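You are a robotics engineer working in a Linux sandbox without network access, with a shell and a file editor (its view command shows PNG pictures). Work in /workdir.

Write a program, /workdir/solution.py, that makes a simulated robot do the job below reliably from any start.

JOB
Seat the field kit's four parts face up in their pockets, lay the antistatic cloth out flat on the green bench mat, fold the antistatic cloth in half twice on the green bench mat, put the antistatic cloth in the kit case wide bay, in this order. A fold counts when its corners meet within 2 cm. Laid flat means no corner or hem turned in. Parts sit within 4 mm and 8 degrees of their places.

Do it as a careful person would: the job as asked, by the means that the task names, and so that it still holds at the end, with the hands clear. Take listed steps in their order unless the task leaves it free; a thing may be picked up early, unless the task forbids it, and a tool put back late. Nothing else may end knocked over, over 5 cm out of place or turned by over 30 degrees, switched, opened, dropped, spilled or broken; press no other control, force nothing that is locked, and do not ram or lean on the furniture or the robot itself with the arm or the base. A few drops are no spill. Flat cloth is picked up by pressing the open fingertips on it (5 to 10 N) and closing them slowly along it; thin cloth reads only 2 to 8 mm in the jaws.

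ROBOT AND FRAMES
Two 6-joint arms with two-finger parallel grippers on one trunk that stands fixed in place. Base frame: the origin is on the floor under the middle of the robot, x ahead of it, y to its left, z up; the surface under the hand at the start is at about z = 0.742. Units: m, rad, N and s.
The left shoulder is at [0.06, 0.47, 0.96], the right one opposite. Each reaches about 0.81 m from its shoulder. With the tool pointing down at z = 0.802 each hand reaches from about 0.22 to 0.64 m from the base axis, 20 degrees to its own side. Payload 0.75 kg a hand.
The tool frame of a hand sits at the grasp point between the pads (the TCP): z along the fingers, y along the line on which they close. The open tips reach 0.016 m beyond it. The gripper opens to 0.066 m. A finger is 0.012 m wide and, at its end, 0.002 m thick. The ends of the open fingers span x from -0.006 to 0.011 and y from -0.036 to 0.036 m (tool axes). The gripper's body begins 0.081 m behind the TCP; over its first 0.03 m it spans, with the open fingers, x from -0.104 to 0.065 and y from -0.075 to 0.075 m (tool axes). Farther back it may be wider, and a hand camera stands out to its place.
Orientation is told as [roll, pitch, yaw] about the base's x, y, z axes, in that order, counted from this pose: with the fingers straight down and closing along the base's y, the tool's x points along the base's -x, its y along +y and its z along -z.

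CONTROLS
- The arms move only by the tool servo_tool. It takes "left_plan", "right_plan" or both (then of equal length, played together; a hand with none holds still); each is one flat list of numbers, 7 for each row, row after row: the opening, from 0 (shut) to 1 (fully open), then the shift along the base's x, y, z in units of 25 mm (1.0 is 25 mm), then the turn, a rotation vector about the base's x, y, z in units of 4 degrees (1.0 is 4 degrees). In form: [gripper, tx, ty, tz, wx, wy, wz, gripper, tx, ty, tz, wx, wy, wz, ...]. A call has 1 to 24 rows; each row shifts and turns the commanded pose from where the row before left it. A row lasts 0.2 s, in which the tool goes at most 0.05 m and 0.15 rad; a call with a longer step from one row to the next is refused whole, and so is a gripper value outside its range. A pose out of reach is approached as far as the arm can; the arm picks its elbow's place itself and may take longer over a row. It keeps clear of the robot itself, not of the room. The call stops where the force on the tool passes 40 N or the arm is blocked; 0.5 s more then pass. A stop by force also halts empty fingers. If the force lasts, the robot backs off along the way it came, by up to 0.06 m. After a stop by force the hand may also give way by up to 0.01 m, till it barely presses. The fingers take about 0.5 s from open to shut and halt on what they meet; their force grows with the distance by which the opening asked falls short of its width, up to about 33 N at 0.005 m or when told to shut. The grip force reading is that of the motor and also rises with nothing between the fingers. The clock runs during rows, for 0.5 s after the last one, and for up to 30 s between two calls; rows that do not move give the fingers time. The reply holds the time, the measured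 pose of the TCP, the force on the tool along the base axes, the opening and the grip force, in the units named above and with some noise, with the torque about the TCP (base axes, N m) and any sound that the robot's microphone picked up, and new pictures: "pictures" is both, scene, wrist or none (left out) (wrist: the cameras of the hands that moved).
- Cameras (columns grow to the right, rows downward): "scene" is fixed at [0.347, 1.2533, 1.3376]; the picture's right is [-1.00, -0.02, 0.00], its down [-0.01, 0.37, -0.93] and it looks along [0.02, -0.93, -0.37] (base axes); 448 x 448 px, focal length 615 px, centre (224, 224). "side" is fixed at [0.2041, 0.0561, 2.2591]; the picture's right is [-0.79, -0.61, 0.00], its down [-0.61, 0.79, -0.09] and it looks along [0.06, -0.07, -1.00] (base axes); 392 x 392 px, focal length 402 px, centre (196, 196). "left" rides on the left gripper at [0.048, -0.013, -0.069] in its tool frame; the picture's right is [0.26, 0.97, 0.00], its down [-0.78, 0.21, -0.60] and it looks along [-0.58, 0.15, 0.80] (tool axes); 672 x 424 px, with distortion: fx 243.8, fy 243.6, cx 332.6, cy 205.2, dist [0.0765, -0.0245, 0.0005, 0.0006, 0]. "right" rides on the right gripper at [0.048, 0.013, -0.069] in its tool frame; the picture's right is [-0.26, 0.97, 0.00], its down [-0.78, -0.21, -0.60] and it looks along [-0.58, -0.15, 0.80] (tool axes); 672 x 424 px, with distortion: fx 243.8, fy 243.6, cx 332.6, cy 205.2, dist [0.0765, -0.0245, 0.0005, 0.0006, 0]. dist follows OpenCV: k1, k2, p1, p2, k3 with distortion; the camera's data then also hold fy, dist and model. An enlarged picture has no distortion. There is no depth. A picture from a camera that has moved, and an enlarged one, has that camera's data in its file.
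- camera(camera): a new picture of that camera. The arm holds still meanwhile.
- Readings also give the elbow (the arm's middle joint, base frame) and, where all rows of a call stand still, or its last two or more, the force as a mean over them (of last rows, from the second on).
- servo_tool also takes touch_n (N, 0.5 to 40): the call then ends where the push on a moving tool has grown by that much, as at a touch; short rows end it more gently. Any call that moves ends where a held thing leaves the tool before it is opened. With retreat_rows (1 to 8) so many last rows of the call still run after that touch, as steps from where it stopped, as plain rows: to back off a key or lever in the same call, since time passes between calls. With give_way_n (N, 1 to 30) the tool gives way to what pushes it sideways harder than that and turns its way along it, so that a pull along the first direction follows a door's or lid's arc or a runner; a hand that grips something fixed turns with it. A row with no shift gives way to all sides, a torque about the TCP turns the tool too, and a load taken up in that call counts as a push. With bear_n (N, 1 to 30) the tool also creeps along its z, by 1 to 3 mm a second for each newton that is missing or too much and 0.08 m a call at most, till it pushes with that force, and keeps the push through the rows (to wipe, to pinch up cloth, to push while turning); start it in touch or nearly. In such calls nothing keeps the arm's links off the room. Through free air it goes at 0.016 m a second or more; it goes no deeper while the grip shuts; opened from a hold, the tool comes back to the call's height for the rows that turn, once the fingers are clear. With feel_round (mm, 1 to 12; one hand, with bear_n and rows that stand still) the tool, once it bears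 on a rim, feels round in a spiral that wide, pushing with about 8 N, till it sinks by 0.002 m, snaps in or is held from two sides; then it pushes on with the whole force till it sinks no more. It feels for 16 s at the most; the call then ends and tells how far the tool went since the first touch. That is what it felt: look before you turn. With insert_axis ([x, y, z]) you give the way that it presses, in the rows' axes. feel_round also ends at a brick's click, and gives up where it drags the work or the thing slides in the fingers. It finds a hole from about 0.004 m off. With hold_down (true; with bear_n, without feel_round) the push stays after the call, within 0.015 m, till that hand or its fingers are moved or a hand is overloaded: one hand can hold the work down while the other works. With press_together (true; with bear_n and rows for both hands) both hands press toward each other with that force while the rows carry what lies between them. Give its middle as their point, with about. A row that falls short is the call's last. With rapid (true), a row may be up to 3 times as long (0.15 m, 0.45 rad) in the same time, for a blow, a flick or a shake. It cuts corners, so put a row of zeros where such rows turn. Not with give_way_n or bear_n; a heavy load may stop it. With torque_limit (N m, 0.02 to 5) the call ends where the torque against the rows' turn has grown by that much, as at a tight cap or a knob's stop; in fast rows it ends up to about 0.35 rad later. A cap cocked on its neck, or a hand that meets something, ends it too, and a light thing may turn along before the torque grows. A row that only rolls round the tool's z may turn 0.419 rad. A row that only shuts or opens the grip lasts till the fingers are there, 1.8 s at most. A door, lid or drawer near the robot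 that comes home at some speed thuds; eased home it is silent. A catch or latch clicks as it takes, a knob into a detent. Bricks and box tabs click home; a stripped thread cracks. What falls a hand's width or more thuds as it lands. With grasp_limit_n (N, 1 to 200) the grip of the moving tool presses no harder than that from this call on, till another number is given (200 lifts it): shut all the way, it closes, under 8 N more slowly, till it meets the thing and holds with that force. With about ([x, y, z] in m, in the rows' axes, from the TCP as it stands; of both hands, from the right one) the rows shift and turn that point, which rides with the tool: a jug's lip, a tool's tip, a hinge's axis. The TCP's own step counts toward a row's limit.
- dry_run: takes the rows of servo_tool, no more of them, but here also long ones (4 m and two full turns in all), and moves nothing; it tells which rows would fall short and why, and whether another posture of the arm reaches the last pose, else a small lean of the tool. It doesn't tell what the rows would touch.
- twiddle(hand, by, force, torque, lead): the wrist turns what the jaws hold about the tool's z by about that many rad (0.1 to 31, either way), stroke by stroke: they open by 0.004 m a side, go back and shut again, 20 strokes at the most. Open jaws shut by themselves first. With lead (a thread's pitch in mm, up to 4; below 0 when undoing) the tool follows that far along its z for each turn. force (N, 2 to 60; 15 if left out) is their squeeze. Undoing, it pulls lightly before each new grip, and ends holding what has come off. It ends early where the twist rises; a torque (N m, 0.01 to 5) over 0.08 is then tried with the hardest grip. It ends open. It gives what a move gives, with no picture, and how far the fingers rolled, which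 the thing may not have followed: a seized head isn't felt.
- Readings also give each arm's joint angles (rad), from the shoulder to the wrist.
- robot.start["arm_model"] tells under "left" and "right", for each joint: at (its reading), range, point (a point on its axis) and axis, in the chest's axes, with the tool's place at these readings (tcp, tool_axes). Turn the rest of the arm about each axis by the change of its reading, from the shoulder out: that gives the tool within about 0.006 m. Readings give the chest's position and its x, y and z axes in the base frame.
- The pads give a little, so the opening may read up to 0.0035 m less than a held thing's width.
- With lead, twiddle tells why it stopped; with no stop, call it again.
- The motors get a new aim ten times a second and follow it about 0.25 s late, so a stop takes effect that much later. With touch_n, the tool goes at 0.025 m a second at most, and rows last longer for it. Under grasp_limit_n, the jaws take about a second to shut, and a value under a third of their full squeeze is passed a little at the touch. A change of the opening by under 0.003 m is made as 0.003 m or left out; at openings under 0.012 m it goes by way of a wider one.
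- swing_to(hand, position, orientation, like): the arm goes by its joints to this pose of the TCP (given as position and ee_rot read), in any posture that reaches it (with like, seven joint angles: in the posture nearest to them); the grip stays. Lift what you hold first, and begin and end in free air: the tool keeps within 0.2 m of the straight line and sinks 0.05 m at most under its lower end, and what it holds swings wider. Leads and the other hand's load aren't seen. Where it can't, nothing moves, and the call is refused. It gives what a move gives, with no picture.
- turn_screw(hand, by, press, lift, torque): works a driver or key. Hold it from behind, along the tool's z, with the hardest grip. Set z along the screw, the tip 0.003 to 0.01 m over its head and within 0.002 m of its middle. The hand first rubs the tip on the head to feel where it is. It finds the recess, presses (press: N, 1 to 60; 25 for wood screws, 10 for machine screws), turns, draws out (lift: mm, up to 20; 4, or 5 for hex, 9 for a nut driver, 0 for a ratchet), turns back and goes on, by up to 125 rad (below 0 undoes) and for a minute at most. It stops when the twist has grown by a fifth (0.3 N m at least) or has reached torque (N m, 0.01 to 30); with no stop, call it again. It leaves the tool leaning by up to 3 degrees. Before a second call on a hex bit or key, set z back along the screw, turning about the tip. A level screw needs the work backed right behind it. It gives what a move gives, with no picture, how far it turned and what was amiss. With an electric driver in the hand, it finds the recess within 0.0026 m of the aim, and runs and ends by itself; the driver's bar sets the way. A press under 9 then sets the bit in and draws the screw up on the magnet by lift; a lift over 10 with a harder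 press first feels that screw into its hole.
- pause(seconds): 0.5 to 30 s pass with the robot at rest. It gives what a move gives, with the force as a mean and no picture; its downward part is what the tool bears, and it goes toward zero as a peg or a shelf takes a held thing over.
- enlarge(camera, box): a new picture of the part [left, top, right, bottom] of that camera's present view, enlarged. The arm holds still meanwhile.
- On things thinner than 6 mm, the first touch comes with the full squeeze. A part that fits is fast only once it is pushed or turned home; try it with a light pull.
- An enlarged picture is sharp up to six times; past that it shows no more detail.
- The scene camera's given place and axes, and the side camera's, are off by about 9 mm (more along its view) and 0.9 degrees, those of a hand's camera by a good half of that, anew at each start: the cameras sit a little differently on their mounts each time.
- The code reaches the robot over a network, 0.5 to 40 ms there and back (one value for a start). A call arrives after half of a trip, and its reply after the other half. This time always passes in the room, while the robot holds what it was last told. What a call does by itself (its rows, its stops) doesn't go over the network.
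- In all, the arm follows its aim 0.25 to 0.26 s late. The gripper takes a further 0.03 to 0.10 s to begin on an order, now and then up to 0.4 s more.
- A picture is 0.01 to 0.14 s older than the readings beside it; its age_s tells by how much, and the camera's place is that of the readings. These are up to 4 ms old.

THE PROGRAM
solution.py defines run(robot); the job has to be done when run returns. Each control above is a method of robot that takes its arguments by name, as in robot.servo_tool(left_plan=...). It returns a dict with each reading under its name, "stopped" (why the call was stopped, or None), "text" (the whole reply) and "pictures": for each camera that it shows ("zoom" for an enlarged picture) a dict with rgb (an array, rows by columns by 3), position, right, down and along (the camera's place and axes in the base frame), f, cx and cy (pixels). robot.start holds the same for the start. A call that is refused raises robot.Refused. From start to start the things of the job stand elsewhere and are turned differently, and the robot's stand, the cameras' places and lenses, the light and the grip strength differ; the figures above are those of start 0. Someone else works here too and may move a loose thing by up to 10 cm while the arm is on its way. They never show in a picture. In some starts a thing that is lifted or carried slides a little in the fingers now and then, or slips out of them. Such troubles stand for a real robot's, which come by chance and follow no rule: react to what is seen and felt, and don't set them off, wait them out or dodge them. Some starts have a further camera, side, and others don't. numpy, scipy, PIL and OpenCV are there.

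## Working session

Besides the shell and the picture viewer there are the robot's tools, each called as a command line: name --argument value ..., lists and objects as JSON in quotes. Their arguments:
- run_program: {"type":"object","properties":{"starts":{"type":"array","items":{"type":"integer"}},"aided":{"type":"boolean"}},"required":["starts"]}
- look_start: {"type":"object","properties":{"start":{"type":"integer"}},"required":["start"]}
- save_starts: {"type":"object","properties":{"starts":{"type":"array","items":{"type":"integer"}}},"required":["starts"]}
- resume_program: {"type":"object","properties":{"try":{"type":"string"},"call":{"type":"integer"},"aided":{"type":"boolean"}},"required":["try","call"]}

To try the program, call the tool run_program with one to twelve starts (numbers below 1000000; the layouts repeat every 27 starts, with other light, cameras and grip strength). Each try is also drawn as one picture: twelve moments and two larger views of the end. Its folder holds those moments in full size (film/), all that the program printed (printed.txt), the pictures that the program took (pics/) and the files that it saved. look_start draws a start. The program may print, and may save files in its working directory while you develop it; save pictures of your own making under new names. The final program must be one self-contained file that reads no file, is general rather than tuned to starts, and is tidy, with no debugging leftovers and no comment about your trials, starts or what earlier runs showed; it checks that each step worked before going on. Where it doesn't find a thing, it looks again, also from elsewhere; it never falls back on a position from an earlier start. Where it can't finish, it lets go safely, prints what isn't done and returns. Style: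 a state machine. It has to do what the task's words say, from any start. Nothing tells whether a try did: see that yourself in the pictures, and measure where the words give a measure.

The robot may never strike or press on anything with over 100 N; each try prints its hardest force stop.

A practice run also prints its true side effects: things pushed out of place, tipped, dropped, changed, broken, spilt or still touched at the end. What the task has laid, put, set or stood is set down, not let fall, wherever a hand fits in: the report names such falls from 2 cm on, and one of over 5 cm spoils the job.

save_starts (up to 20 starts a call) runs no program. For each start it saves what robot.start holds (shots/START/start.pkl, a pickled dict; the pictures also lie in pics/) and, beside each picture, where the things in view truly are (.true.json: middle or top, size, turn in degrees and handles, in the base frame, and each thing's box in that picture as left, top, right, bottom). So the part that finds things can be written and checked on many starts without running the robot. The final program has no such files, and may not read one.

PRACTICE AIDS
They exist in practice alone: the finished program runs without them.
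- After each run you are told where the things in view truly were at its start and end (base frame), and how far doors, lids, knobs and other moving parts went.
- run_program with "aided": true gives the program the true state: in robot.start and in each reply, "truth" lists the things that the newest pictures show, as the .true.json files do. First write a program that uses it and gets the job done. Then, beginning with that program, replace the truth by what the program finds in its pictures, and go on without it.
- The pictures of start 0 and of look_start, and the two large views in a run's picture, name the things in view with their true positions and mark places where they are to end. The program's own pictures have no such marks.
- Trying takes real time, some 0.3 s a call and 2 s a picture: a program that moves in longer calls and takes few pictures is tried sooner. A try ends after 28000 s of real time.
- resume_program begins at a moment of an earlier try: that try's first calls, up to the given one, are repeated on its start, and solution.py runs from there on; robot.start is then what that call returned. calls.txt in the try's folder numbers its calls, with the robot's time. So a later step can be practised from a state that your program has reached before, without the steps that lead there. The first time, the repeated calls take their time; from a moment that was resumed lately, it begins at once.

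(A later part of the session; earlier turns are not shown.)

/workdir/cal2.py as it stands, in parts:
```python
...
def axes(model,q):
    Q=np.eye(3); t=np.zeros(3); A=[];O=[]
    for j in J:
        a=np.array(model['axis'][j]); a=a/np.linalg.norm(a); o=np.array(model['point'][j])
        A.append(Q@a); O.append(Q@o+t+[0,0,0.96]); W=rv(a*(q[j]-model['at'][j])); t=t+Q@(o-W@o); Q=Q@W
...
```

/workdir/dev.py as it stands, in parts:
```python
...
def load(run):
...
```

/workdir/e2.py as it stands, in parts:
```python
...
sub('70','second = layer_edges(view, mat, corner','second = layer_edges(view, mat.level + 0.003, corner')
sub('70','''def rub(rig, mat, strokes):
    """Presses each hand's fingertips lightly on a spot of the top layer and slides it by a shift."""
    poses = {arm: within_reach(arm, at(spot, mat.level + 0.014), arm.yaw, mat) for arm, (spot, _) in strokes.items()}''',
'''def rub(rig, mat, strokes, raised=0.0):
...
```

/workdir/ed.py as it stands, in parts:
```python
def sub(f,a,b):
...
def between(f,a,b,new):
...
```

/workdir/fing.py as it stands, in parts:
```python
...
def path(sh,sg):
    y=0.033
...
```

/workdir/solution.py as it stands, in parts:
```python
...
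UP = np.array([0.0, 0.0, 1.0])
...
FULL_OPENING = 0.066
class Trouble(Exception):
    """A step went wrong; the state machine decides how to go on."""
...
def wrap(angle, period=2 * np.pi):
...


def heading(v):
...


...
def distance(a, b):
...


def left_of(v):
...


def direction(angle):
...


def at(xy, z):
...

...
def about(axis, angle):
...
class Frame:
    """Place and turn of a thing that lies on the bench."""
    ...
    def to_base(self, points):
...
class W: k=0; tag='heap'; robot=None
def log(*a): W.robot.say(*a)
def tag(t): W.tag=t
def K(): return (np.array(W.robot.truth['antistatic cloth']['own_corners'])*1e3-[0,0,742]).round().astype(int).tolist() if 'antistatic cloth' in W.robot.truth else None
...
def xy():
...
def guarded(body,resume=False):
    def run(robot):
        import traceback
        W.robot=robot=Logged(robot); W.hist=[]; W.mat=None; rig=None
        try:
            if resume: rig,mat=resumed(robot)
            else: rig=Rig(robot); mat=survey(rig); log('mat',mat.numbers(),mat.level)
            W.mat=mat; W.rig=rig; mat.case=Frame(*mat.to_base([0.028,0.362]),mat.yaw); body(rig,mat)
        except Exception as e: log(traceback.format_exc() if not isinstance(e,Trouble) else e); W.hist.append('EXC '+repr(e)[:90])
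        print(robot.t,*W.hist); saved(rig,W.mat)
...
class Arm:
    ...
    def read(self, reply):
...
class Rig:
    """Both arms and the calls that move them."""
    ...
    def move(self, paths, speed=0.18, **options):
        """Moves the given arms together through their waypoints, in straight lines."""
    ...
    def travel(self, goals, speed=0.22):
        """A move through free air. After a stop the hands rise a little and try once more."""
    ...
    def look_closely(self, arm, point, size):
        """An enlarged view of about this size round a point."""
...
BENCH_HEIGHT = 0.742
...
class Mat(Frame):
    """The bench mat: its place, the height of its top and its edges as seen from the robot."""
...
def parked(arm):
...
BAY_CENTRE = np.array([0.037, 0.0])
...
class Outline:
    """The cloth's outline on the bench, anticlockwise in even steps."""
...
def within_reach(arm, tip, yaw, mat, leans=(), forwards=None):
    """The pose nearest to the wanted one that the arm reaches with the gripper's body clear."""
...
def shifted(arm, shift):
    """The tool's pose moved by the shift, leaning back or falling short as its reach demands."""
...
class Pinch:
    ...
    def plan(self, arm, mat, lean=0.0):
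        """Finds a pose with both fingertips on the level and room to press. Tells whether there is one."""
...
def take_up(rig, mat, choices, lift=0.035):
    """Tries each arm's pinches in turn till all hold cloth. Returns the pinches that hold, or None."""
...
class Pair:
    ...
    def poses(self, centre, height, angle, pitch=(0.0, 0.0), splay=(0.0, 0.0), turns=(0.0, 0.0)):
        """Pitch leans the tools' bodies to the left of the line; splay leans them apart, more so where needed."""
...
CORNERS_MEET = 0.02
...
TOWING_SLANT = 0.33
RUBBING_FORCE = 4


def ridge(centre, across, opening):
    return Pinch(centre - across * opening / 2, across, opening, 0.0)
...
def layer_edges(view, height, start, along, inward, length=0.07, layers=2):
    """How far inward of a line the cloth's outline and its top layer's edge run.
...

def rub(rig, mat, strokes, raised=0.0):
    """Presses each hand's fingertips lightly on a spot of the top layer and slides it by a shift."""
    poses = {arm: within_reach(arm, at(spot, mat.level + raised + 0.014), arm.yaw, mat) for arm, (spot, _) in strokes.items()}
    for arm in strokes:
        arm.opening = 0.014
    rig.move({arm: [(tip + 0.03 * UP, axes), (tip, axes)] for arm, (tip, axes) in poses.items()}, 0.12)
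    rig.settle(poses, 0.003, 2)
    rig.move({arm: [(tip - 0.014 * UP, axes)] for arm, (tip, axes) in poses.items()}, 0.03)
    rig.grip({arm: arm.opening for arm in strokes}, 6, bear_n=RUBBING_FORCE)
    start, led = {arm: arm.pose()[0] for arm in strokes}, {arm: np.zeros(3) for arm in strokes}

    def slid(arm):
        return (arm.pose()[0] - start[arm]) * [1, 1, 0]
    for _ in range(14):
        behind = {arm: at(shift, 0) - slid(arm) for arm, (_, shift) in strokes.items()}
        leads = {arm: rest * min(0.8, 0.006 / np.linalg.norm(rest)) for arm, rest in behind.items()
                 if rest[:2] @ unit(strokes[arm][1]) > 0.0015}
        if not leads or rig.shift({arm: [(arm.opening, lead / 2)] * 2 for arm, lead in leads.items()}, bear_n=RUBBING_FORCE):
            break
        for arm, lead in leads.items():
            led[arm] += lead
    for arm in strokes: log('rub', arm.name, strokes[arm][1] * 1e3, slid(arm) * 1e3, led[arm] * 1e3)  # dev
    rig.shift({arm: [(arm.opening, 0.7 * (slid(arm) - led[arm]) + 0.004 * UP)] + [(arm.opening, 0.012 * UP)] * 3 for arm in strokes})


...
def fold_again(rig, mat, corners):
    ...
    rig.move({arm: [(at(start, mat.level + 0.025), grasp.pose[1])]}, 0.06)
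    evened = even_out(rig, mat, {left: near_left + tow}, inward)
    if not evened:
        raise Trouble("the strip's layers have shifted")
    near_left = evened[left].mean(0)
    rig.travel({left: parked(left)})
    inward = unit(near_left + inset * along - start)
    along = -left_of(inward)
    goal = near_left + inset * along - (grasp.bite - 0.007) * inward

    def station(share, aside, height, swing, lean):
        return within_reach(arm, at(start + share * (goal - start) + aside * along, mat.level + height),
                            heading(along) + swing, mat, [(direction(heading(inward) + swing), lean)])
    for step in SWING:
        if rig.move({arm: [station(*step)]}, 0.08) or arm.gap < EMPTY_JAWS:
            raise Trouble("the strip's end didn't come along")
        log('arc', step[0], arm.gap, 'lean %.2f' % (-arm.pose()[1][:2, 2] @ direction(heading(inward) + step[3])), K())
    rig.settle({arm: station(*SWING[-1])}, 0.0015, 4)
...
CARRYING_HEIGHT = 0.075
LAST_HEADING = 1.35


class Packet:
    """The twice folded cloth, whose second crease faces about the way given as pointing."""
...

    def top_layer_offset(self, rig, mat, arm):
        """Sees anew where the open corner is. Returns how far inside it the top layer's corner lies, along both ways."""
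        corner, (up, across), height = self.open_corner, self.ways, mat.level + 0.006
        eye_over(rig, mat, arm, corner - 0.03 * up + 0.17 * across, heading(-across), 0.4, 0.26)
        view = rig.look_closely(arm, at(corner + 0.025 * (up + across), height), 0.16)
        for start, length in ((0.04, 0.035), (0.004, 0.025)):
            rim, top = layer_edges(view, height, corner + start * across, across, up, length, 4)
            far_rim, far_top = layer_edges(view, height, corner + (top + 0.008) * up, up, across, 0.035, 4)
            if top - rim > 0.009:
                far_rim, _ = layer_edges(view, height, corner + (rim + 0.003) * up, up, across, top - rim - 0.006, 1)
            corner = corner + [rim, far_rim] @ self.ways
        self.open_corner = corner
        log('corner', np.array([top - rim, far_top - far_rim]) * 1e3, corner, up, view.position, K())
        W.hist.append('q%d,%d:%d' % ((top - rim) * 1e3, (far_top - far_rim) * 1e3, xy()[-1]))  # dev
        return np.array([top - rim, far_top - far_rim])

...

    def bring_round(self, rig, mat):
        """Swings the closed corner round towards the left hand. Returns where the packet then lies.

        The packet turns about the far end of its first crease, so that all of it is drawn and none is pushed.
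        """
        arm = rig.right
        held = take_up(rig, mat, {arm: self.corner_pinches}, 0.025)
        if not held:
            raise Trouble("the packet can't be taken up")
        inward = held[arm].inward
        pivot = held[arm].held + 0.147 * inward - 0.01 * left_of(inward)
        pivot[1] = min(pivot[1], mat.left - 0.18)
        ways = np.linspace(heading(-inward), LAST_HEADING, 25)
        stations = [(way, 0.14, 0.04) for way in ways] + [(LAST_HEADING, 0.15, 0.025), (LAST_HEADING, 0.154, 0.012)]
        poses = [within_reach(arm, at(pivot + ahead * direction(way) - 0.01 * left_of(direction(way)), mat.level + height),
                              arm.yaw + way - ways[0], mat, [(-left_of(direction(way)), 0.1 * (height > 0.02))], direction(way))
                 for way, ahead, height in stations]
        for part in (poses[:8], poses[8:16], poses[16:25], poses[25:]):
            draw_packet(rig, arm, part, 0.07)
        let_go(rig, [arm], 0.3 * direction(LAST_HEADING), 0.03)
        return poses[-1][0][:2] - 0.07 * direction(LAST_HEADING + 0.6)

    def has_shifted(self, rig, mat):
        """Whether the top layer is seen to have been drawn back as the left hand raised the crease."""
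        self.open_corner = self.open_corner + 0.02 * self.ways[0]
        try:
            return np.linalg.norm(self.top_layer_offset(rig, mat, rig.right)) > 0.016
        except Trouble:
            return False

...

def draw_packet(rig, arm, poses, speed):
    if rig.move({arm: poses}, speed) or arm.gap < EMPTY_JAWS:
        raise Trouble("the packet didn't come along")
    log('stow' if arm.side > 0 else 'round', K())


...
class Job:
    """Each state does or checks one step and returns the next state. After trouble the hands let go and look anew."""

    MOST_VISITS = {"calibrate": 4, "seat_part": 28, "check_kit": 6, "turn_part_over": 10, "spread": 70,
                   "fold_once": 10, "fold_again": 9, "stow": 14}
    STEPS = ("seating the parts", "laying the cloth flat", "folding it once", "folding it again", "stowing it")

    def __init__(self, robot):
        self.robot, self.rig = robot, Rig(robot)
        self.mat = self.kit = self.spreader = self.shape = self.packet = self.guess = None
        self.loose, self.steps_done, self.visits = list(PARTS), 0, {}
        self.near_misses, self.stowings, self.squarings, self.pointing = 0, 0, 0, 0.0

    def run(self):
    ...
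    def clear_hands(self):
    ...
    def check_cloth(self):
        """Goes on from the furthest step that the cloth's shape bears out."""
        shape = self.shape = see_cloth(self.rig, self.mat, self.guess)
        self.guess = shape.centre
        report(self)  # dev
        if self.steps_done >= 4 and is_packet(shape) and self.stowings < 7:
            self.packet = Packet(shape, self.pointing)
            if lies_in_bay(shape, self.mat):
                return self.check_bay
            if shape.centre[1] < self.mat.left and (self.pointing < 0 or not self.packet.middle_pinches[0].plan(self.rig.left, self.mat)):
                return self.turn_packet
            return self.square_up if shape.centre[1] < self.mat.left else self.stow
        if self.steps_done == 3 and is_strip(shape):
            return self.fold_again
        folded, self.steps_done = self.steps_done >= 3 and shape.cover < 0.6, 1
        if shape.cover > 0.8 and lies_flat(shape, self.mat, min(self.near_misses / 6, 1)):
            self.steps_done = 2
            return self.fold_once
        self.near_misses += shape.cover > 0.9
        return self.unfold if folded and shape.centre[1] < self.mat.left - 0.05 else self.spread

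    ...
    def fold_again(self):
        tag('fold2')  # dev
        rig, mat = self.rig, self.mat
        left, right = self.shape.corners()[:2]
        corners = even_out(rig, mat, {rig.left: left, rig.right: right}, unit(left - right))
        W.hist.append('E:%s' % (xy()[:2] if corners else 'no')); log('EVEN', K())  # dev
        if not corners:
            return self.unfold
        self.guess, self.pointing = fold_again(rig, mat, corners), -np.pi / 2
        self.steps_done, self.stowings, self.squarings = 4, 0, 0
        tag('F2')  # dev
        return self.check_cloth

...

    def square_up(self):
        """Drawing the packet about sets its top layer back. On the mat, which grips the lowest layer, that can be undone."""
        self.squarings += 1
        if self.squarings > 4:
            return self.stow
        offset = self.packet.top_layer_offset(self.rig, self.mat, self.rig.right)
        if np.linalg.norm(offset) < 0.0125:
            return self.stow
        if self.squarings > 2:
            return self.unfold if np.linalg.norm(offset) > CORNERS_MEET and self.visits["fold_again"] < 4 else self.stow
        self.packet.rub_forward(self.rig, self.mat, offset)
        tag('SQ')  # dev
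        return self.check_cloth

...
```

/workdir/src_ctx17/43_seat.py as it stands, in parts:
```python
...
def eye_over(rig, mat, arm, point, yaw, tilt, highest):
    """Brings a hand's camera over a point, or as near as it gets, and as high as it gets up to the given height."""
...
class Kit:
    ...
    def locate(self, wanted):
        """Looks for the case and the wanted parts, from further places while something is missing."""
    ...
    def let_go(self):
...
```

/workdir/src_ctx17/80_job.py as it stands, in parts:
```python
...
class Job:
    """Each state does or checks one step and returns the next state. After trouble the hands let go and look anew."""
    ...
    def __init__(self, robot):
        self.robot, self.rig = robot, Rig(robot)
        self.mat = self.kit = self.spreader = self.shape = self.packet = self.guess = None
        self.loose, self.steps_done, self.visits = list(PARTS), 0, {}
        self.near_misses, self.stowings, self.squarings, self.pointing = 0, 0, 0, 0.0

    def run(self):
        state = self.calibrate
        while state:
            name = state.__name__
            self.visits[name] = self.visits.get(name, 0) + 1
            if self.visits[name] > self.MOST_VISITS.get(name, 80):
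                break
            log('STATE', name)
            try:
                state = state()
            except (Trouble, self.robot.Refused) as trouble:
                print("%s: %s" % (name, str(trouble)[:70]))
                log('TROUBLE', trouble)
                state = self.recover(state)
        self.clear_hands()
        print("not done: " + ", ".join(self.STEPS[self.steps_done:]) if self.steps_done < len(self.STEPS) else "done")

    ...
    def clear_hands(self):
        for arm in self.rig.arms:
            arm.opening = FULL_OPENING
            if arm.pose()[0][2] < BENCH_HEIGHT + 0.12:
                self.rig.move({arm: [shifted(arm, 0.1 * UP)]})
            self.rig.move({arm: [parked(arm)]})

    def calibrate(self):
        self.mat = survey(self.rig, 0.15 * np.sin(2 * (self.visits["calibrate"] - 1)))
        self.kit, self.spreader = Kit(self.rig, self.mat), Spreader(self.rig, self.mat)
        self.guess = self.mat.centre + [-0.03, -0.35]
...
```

```bash
cd /workdir; python - <<'E'
from ed import *
# rub without raised
sub('70','def rub(rig, mat, strokes, raised=0.0):','def rub(rig, mat, strokes):')
sub('70','mat.level + raised + 0.014','mat.level + 0.014')
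# pre-compensation
sub('70','''    goal = near_left + inset * along - (grasp.bite - 0.007) * inward
''','''    goal = near_left + (inset - SETTLING) * along - (grasp.bite - 0.009) * inward
''')
sub('70','''RUBBING_FORCE = 4
''','''RUBBING_FORCE = 4
# The top half is laid this far beyond the lower one's hem, as it creeps back when the packet is drawn about.
SETTLING = 0.006
''')
between('70','    def top_layer_offset(','    def bring_round(','''    def corners_apart(self, rig, mat, arm):
        """How far the top layer's open corner lies from the lowest one's.

        Where the top layer is seen to stand back at the side, its raised edge hides a further strip of those below.
        """
        corner, (up, across), height = self.open_corner, self.ways, mat.level + 0.006
        eye_over(rig, mat, arm, corner - 0.03 * up + 0.17 * across, heading(-across), 0.4, 0.26)
        view = rig.look_closely(arm, at(corner + 0.025 * (up + across), height), 0.16)
        for start, length in ((0.04, 0.035), (0.004, 0.025)):
            rim, top = layer_edges(view, height, corner + start * across, across, up, length, 4)
            far_rim, far_top = layer_edges(view, height, corner + (top + 0.008) * up, up, across, 0.035, 4)
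            if top - rim > 0.009:
                far_rim, _ = layer_edges(view, height, corner + (rim + 0.003) * up, up, across, top - rim - 0.006, 1)
            corner = corner + [rim, far_rim] @ self.ways
        back, aside = top - rim, far_top - far_rim
        log('corner', np.array([back, aside]) * 1e3, corner, up, view.position, K())
        W.hist.append('q%d,%d:%d' % (back * 1e3, aside * 1e3, xy()[-1]))  # dev
        return np.hypot(back, aside + HIDDEN_STRIP * (aside > 0.0015))

''')
sub('70','''LAST_HEADING = 1.35
''','''LAST_HEADING = 1.35
HIDDEN_STRIP = 0.011
''')
between('70','    def has_shifted(','def draw_packet(','''    def stow(self, rig, mat):
        """Takes the packet by its second crease and draws it low over the case's rim into the bay."""
        arm = rig.left
        rig.travel({rig.right: parked(rig.right)})
        held = take_up(rig, mat, {arm: self.middle_pinches})
        if not held:
            raise Trouble("the packet can't be taken up")
        log('stow', K())
        start, bay, way = held[arm].held, mat.case.to_base(BAY_CENTRE), mat.case.axes[:, 1]
        goal = bay + direction(heading(way) - 0.05) * (distance(start, self.centre) + 0.008)
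        twist, length = wrap(heading(way) - heading(self.ways[0])), (goal - start) @ way
        for point, height, share in ((start + 0.04 * (goal - start), CARRYING_HEIGHT, 0),
                                     (goal - 0.6 * length * way, CARRYING_HEIGHT, 0.6),
                                     (goal - 0.3 * length * way, CARRYING_HEIGHT, 0.9),
                                     (goal - 0.02 * way, 0.05, 1), (goal, 0.02, 1)):
            yaw = arm.yaw + share * twist
            pose = within_reach(arm, at(point, mat.level + height), yaw, mat, [(-direction(yaw), held[arm].tilt)])
            draw_packet(rig, arm, [pose], 0.08)
        let_go(rig, [arm], 0.3 * way, 0.02)
        return bay


''')
sub('80','''"turn_part_over": 10, "spread": 70,
                   "fold_once": 10, "fold_again": 9, "stow": 14}
''','''"turn_part_over": 10, "spread": 48,
                   "fold_once": 7, "fold_again": 7, "stow": 9}
    MOST_REFOLDS = 2
''')
sub('80','self.near_misses, self.stowings, self.squarings, self.pointing = 0, 0, 0, 0.0','self.near_misses, self.stowings, self.corner_looks, self.refolds, self.pointing = 0, 0, 0, 0, 0.0')
sub('80','return self.square_up if','return self.check_fold if')
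sub('80','self.steps_done, self.stowings, self.squarings = 4, 0, 0','self.steps_done, self.stowings, self.corner_looks = 4, 0, 0')
between('80','    def square_up(','def run(robot)','''    def corners_miss(self, arm):
        """Whether the packet's corners are seen not to meet. After two views that fail, its outline has to do."""
        self.corner_looks += 1
        return self.corner_looks <= 2 and self.packet.corners_apart(self.rig, self.mat, arm) > CORNERS_MEET

    def check_fold(self):
        """A packet whose corners don't meet is opened out and folded anew."""
        if self.refolds < self.MOST_REFOLDS and self.corners_miss(self.rig.right):
            self.refolds += 1
            return self.unfold
        return self.stow

    def stow(self):
        self.stowings, self.corner_looks = self.stowings + 1, 0
        self.kit.locate([])
        self.guess = self.packet.stow(self.rig, self.mat)
        tag('ST')  # dev
        return self.check_cloth

    def check_bay(self):
        """A packet whose corners have come apart on the way is fetched back and folded anew."""
        if not self.corners_miss(self.rig.left):
            self.steps_done = 5
        elif self.refolds < self.MOST_REFOLDS:
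            self.refolds, self.steps_done = self.refolds + 1, 1
            return self.spread
        else:
            print("the cloth lies in the bay, but its corners don't meet")
            self.steps_done = 3
        return None


''')
E
grep -n "def locate" -A22 src/43_seat.py; grep -n "def unfold" -A16 src/60_flatten.py; cat tidy.py chk.py; python tidy.py; python chk.py; wc solution.py
```

```text
39:    def locate(self, wanted):
40-        """Looks for the case and the wanted parts, from further places while something is missing."""
41-        self.places, settled = {}, False
42-        for offset, tilt in VIEWPOINTS:
43-            view = self.view_from(self.front_edge() + offset, tilt)
44-            case = None if settled else find_case(view, self.mat.level - MAT_THICKNESS)
45-            self.case = case or self.case
46-            settled = settled or (case is not None and abs(view.position[0] - self.front_edge()[0]) < 0.03)
47-            for part in PARTS if settled else ():
48-                place = self.places.get(part) or find_part(view, part, self.case, part.name in self.taken_from)
49-                self.places.update({part: place} if place else {})
50-            if settled and all(part in self.places for part in wanted):
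51-                break
52-        if not settled:
53-            raise Trouble("the case isn't to be seen")
54-        self.mat.case = self.case.frame()
55-
56-    def in_pocket(self, part, view):
57-        place = part.refind(view, part.seat(self.case), np.array([0.003, 0.003, 0.005, 0.05, 0.05, 0.05 * (not part.drum)]), (2.0, 1.0))
58-        seat = part.seat(self.case)
59-        twist = wrap(place.frame().yaw - seat.frame().yaw, part.period) if part.period else 0.0
60-        off = abs(seat.local(place.position))
61-        log('seat?', part.name, seat.local(place.position) * 1e3, np.degrees(twist), np.degrees(place.tilt()), place.misfit, place.support)
181:    def unfold(self, shape):
182-        """Opens a poor fold by lifting the top layer at its open corner."""
183-        self.best, self.idle, self.backwards = 0.0, 0, False
184-        tip = min(shape.tips, key=lambda tip: distance(tip.point, shape.corners()[1]))
185-        tag('unfold')  # dev
186-        return draw_out(self.rig, self.mat, tip, top_layer_pinches(tip))
import glob,re,ast
out=[]
for f in sorted(glob.glob('src/[1-8]*.py')):
    for l in open(f).read().split('\n'):
        if l.rstrip().endswith('# dev') or re.match(r'\s*(log|draw|tag)\(',l): continue
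        out.append(l.rstrip())
s=re.sub(r'\n{4,}','\n\n\n','\n'.join(out)).strip()+'\n'
ast.parse(s)
for bad in (r'\blog\(',r'\bW\.',r'\bX\.',r'\bK\(',r'truth',r'open\(',r'\bdev\b'):
    for m in re.finditer(r'(?<![\w.])'+bad,s): print('LEFT',bad,s[max(m.start()-40,0):m.end()+40].replace('\n',' '))
open('solution.py','w').write(s); print(len(s.split('\n')),'lines; longest',max(map(len,s.split('\n'))))
import ast,builtins,sys,symtable
src=open('solution.py').read(); top=symtable.symtable(src,'s','exec'); G={s.get_name() for s in top.get_symbols() if s.is_assigned() or s.is_imported() or s.is_namespace()}|set(dir(builtins))
used=set()
def walk(t):
    for s in t.get_symbols():
        if s.is_referenced() and (s.is_global() or t is top):
            used.add(s.get_name())
            if s.get_name() not in G: print('undefined',s.get_name(),'in',t.get_name())
    for c in t.get_children(): walk(c)
walk(top); print('unused:',sorted(G-set(dir(builtins))-used))
attrs={n.attr for n in ast.walk(ast.parse(src)) if isinstance(n,ast.Attribute) and isinstance(n.value,ast.Name) and n.value.id=='X'}
ns={}
for l in src.split('\n'):
    if l.startswith('class X'): exec(l,ns); print('X missing',attrs-set(vars(ns['X'])))
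2185 lines; longest 147
unused: ['run']
  2184  13054 107348 solution.py
```

```bash
cd /workdir; sed -n 95,162p src/30_rig.py; sed -n 193,214p src/30_rig.py; python -m pyflakes solution.py 2>&1 | head
```

```text
def hand_gap(one, other):
    """The room between two grippers in these poses."""
    first, second = (tip + HAND_BALLS[:, :3] @ axes.T for tip, axes in (one, other))
    return (np.linalg.norm(first[:, None] - second, axis=-1) - HAND_BALLS[:, 3] - HAND_BALLS[:, 3:]).min()


class Rig:
    """Both arms and the calls that move them."""

    ROW_TIME = 0.2
    MOST_ROWS = 24

    def __init__(self, robot):
        self.robot = robot
        self.left, self.right = Arm("left", robot.start), Arm("right", robot.start)
        self.arms = self.left, self.right

    def play(self, poses, **options):
        """Plays equally long lists of poses (None: stand still). Returns why it stopped, or None."""
        done, setbacks = 0, 0
        while done < len(next(iter(poses.values()))):
            plans = {arm.name + "_plan": arm.rows(path[done:done + self.MOST_ROWS], arm.opening)
                     for arm, path in poses.items()}
            reply = self.robot.servo_tool(**plans, **options)
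            for arm in self.arms:
                arm.read(reply)
            if not reply["stopped"]:
                short = re.search(r"out of reach[^\n]*? row (\d+)", reply["text"])
                if short: log('SHORT', reply["text"][short.start():][:170].split('\n')[0].replace('approached as far as the arm can', ''))  # dev
                done += int(short.group(1)) if short else self.MOST_ROWS
                continue
            row = re.search(r"in row (\d+)", reply["stopped"])
            setbacks += 1
            if not row or setbacks > 2 or "left the tool" not in reply["stopped"]:
                return reply["stopped"]
            done += int(row.group(1)) - 1
        return None

    def shift(self, steps, **options):
        """Plays plain rows, each an opening, a shift and perhaps a turn of the commanded pose."""
        def row(opening, shift, spin=np.zeros(3)):
            share = 1 / max(np.linalg.norm(shift) / 0.025, np.linalg.norm(spin) / 0.14, 1)
            return [float(value) for value in (opening / FULL_OPENING, *(share * shift / 0.025), *(share * spin / np.radians(4)))]
        reply = self.robot.servo_tool(**options, **{arm.name + "_plan": sum((row(*step) for step in rows), [])
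                                                    for arm, rows in steps.items()})
        for arm in self.arms:
            arm.read(reply)
        for arm, rows in steps.items():
            arm.opening = rows[-1][0]
        return reply["stopped"]

    def move(self, paths, speed=0.18, **options):
        """Moves the given arms together through their waypoints, in straight lines."""
        poses = {arm: [] for arm in paths}
        last = {arm: arm.pose() for arm in paths}
        for goals in zip(*paths.values()):
            steps = {arm: (goal[0] - last[arm][0], turn_vector(goal[1] @ last[arm][1].T))
                     for arm, goal in zip(paths, goals)}
            count = max(int(np.ceil(max(np.linalg.norm(shift) / (speed * self.ROW_TIME), np.linalg.norm(spin) / 0.12, 1)))
                        for shift, spin in steps.values())
            for (arm, (shift, spin)), goal in zip(steps.items(), goals):
                tip, axes = last[arm]
                poses[arm] += [(tip + shift * s, turn(spin * s) @ axes) for s in np.arange(1, count + 1) / count]
                last[arm] = goal
        return self.play(poses, **options)

    def grip(self, openings, rows=1, **options):
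        for arm, opening in openings.items():
            arm.opening = float(np.clip(opening, 0, FULL_OPENING))
        return self.play({arm: [None] * rows for arm in openings}, **options)

    def picture(self, arm):
        self.grip({arm: arm.opening})
        return self.robot.camera(camera=arm.name)["pictures"][arm.name]

    def look(self, arm):
        return arm.view(self.picture(arm))

    def look_closely(self, arm, point, size):
        """An enlarged view of about this size round a point."""
        view = self.look(arm)
        half = np.array([1.58, 1.0]) * size / 2 * view.focal / np.linalg.norm(point - view.position)
        middle = np.clip(view.pixels(point), half, view.rgb.shape[1::-1] - half - 1)
        box = [int(value) for value in (*(middle - half), *(middle + half))]
        picture = self.robot.enlarge(camera=arm.name, box=box)["pictures"]["zoom"]
        closer = View(picture, view.position, view.axes)
        closer.rgb, closer.hidden = closer.rgb * arm.gains, arm.finger_wedges(picture)
        return closer
python3.13: No module named pyflakes
```

```bash
cd /workdir; python - <<'E'
from ed import *
sub('80','''        self.robot, self.rig = robot, Rig(robot)
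''','''        self.rig, self.failures = Rig(robot), (Trouble, robot.Refused, ValueError, IndexError)
''')
s=open('src/80_job.py').read().replace('except (Trouble, self.robot.Refused) as trouble','except self.failures as trouble'); open('src/80_job.py','w').write(s)
sub('80','''        for arm in self.rig.arms:
            arm.opening = FULL_OPENING
            if arm.pose()[0][2] < BENCH_HEIGHT + 0.12:
                self.rig.move({arm: [shifted(arm, 0.1 * UP)]})
            self.rig.move({arm: [parked(arm)]})
''','''        for arm in self.rig.arms:
            arm.opening = FULL_OPENING
            try:
                if arm.pose()[0][2] < BENCH_HEIGHT + 0.12:
                    self.rig.move({arm: [shifted(arm, 0.1 * UP)]})
                self.rig.move({arm: [parked(arm)]})
            except self.failures as trouble:
                print("parking the %s hand: %s" % (arm.name, trouble))
''')
E
grep -n "self.robot" src/80_job.py; python tidy.py; python chk.py
cat > t2.py <<'E'
import dev, pickle, numpy as np
import solution as S
L,rig0,V,extra=dev.load('092_start63')
class R:
    Refused=RuntimeError
    start=pickle.load(open('shots/63/start.pkl','rb')) if __import__('os').path.exists('shots/63/start.pkl') else L[0][2]
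job=S.Job(R()); rig=job.rig
print(extra.keys())
for a in rig.arms: a.offsets,a.mount,a.gains=extra[a.name][:3]; a.fingers=extra[a.name][3]
import re
lines=open('runs/092_start63/log.txt').read().split('\n')
i=[int(l.split()[0]) for l in lines if 'STATE square_up' in l][-1]; j=[int(l.split()[0]) for l in lines if 'STATE stow' in l][-1]
print([l[:200] for l in lines if l.split()[2:3] in (['mat'],['corner'],['SEEN'])][-4:], [l for l in lines if l.split()[2:3]==['mat']])
print([(k,L[k][0]) for k in range(i-6,j+3)])
E
python t2.py
```

```text
2188 lines; longest 147
unused: ['run']
dict_keys(['left', 'right', 'mat'])
['517 t550 corner [ 9.5 -1.5] [ 0.549  -0.1335] [0.2629 0.9648] [ 0.3731 -0.1189  1.005 ] [[557, -123, 1], [559, -121, 3], [549, -124, 4], [546, -113, 9]]', '549 t590 corner [11.   3.5] [ 0.556  -0.1105] [0.2629 0.9648] [ 0.3815 -0.0988  0.9939] [[564, -99, 1], [566, -96, 3], [557, -100, 4], [553, -88, 9]]', '569 t612 SEEN 7 ST 0.26 0.26 [[650, 124, 3], [650, 126, 5], [642, 121, 6], [640, 135, 12]] [91, 100, 103, 107]', '576 t616 corner [14.   0.5] [0.6471 0.1104] [0.0493 0.9988] [0.4765 0.0831 0.9772] [[650, 124, 3], [650, 126, 5], [642, 121, 6], [640, 135, 12]]'] ['40 t36 mat [ 0.4933 -0.148  -0.0151] 0.7438']
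[(507, 'camera'), (508, 'servo_tool'), (509, 'servo_tool'), (510, 'camera'), (511, 'servo_tool'), (512, 'camera'), (513, 'enlarge'), (514, 'servo_tool'), (515, 'servo_tool'), (516, 'camera'), (517, 'enlarge'), (518, 'servo_tool'), (519, 'servo_tool')]
```

```bash
cd /workdir; cat src/45_cloth.py
```

```text
# ---------------------------------------------------------------- seeing the cloth

CLOTH_SIDE = 0.345


def cloth_mask(rgb):
    red, blue, bright = tints(rgb)
    return (red > 0.2) & (blue > -0.07) & (blue > 0.3 * red - 0.25) & (bright > 35)


def bench_mask(rgb):
    red, blue, bright = tints(rgb)
    return mat_mask(rgb) | ((abs(red - 0.13) < 0.15) & (blue < -0.1) & (bright > 60))


def chart_cloth(views, mat):
    """Where the views show cloth and where bare bench; the steepest view of a place counts most."""
    chart = Chart((mat.near - 0.1, mat.right - 0.38), (mat.far + 0.08, mat.left + 0.33), mat.level + 0.002, 0.0015)
    cloth = bench = total = 0
    shown_rgb = 0  # dev
    for view in views:
        rgb, shown = chart.draw(view)
        sight = chart.points - view.position
        weight = shrink(shown & (rgb.max(-1) > 38), 3) * (sight[..., 2] / np.linalg.norm(sight, axis=-1)) ** 12
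        cloth, bench, total = cloth + weight * cloth_mask(rgb), bench + weight * bench_mask(rgb), total + weight
        shown_rgb = shown_rgb + weight[..., None] * rgb  # dev
    charted(chart, shown_rgb / (total[..., None] + 1e-20), mat)  # dev
    return chart, grow(shrink(grow(cloth > total / 2, 2), 3), 1), bench > total / 2


class Tip:
    """A corner of an outline."""

    def __init__(self, index, point, inward, angle):
        self.index, self.point, self.inward, self.angle = index, point, inward, angle
        self.square = 1.3 < angle < 1.92


class Outline:
    """The cloth's outline on the bench, anticlockwise in even steps."""

    STEP = 0.003

    def __init__(self, points):
        points = gaussian_filter1d(points, 1.2, axis=0, mode="wrap")
        self.area = cross(points, np.roll(points, -1, 0)).sum() / 2
        points, self.area = points[::int(np.sign(self.area))], abs(self.area)
        points = np.vstack([points, points[:1]])
        way = np.r_[0, np.cumsum(np.linalg.norm(np.diff(points, axis=0), axis=1))]
        self.points = np.stack([np.interp(np.arange(0, way[-1], self.STEP), way, axis) for axis in points.T], 1)
        self.centre = self.points.mean(0)
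        self.cover = self.area / CLOTH_SIDE ** 2
        self.length = np.linalg.norm(self.points[:, None] - self.points, axis=-1).max()
        back, ahead = (np.roll(self.points, shift, 0) - self.points for shift in (13, -13))
        angles = np.arctan2(cross(ahead, back), (back * ahead).sum(1)) % (2 * np.pi)
        self.tips = []
        for i in np.argsort(angles):
            if self.tips and angles[i] > 2.5:
                break
            if all(distance(self.points[i], tip.point) > 0.03 for tip in self.tips):
                self.tips.append(Tip(i, self.points[i], unit(unit(back[i]) + unit(ahead[i])), angles[i]))

    def point(self, index):
        return self.points[index % len(self.points)]

    def holds(self, point):
        return cv2.pointPolygonTest(self.points.astype(np.float32), (float(point[0]), float(point[1])), False) > 0

    def edge(self, index):
        """The outline's point at this index and the way into the cloth from there."""
        return self.point(index + np.arange(-1, 2)).mean(0), left_of(unit(self.point(index + 6) - self.point(index - 6)))

    def edge_near(self, point):
        return self.edge(np.argmin(np.linalg.norm(self.points - point, axis=1)))

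    def bow(self, first, last):
        piece = self.point(np.arange(min(first, last), max(first, last) + 1))
        return abs(cross(piece - piece[0], unit(piece[-1] - piece[0]))).max()

    def straight_from(self, tip, sense):
        """The index where the straight edge that leaves this corner ends, and the corner there, if any."""
        steps = 8
        while steps < 135 and self.bow(tip.index, tip.index + sense * steps) < 0.005 + 0.04 * steps * self.STEP:
            steps += 1
        ahead = {(sense * (other.index - tip.index)) % len(self.points): other for other in self.tips}
        ends = [count for count in ahead if max(steps - 14, 0) < count <= steps + 2]
        if ends:
            return tip.index + sense * max(ends), ahead[max(ends)]
        return tip.index + sense * max(steps - 8, 6), None

    def corners(self):
        """The corners of the four-sided figure that fits: near left, near right, far right, far left."""
        box = cv2.boxPoints(cv2.minAreaRect(self.points.astype(np.float32))).astype(float)
        box = box[np.argsort([heading(corner - box.mean(0)) for corner in box])]
        lines = []
        for start, end in zip(box, np.roll(box, -1, 0)):
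            along = (self.points - start) @ (end - start) / distance(start, end) ** 2
            side = self.points[(along > 0.1) & (along < 0.9) & (cross(unit(end - start), self.points - start) < 0.05)]
            side = side if len(side) > 5 else np.array([start, end])
            lines.append((side.mean(0), np.linalg.svd(side - side.mean(0))[2][0]))
        found = np.array([p + u * cross(q - p, v) / cross(u, v) for (p, u), (q, v) in zip(np.roll(lines, 1, 0), lines)])
        return np.roll(found, -np.argmax(found @ [-1, 1]), 0)


def overhead(arm, target, tilt, height=1.35):
    """A pose from which the hand's camera looks down on the target."""
    bearing = arm.bearing(target)
    radius = np.clip(distance(target, arm.kin.shoulder) - 0.10, 0.2, 0.405 if arm.side < 0 else 0.355)
    return hanging_from(at(arm.kin.shoulder[:2] + radius * direction(bearing), height), tool_axes(bearing, tilt), arm)


def see_cloth(rig, mat, guess):
    """The cloth's outline; looks again from elsewhere while it isn't seen whole from above."""
    left, right = rig.arms
    left.opening = right.opening = FULL_OPENING
    rig.travel({left: overhead(left, mat.centre + [-0.05, 0.05], 0.15), right: overhead(right, guess, -0.15)})
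    views = [rig.look(left)]
    if guess[1] > mat.left:
        rig.travel({left: overhead(left, guess, 0.1)})
        views.append(rig.look(left))
    for elsewhere in (mat.centre + [0, -0.35], mat.centre, mat.centre + [0.1, 0.15], None):
        for tilt in (-0.15, 0.25):
            rig.travel({right: overhead(right, guess, tilt)})
            views.append(rig.look(right))
        chart, cloth, _ = chart_cloth(views, mat)
        patches = blobs(cloth, 3000)
        shape = Outline(chart.places(outline(patches[0]))) if patches else None
        if shape and (elsewhere is None or distance(shape.centre, guess) < 0.15):
            seen(rig, shape)  # dev
            return shape
        guess = shape.centre if shape else elsewhere
    raise Trouble("the cloth isn't to be seen")
```

```bash
cd /workdir; cat > t2.py <<'E'
import dev, pickle, numpy as np
import solution as S
L,rig0,V,extra=dev.load('092_start63')
class R:
    Refused=RuntimeError
    start=pickle.load(open('shots/63/start.pkl','rb')) if __import__('os').path.exists('shots/63/start.pkl') else L[0][2]
    def servo_tool(s,**k): return dict(L[515][2],text='',stopped=None)
    def camera(s,**k): return L[516][2]
    def enlarge(s,**k): return L[517][2]
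job=S.Job(R()); rig=job.rig
for a in rig.arms: a.offsets,a.mount,a.gains=extra[a.name][:3]; a.fingers=extra[a.name][3]; a.read(L[515][2])
mat=job.mat=S.Mat(0.4933,-0.148,-0.0151,0.7438); mat.case=S.Frame(0.55,0.2,0.0) if extra['mat'] is None or not hasattr(extra['mat'],'case') else extra['mat'].case
up=np.array([0.2629,0.9648]); ac=S.left_of(up); c=np.array([0.549,-0.1335])
cs=[c,c+0.175*up,c+0.175*(up+ac),c+0.175*ac]
pts=np.vstack([np.linspace(a,b,60) for a,b in zip(cs,cs[1:]+cs[:1])])
job.packet=S.Packet(S.Outline(pts),1.35)
print(job.packet.corners_apart(rig,mat,rig.right), job.check_fold(), job.corner_looks)
job.corner_looks=0
def tu(rig,mat,ch,lift=0):
    a,p=list(ch.items())[0]; p=p[0]; print(p.plan(a,mat)); p.held=p.edge; a.yaw=p.yaw; a.gap=0.004; return {a:p}
S.take_up=tu; S.draw_packet=lambda rig,arm,poses,speed: print(poses[0][0])
print(job.packet.stow(rig,mat))
job.corners_miss=lambda arm: True
print(job.check_bay(),job.check_bay(),job.check_bay(),job.steps_done); job.clear_hands()
E
python t2.py
```

```text
0.0096881370758263 <bound method Job.stow of <solution.Job object at 0x7fcb580d63c0>> 1
True
[0.5129 0.0681 0.8188]
[0.5918 0.1533 0.8188]
[0.5918 0.2244 0.8188]
[0.5918 0.2754 0.7938]
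[0.5918 0.2954 0.7638]
[0.587 0.2  ]
the cloth lies in the bay, but its corners don't meet
<bound method Job.spread of <solution.Job object at 0x7fcb580d63c0>> <bound method Job.spread of <solution.Job object at 0x7fcb580d63c0>> None 3
```

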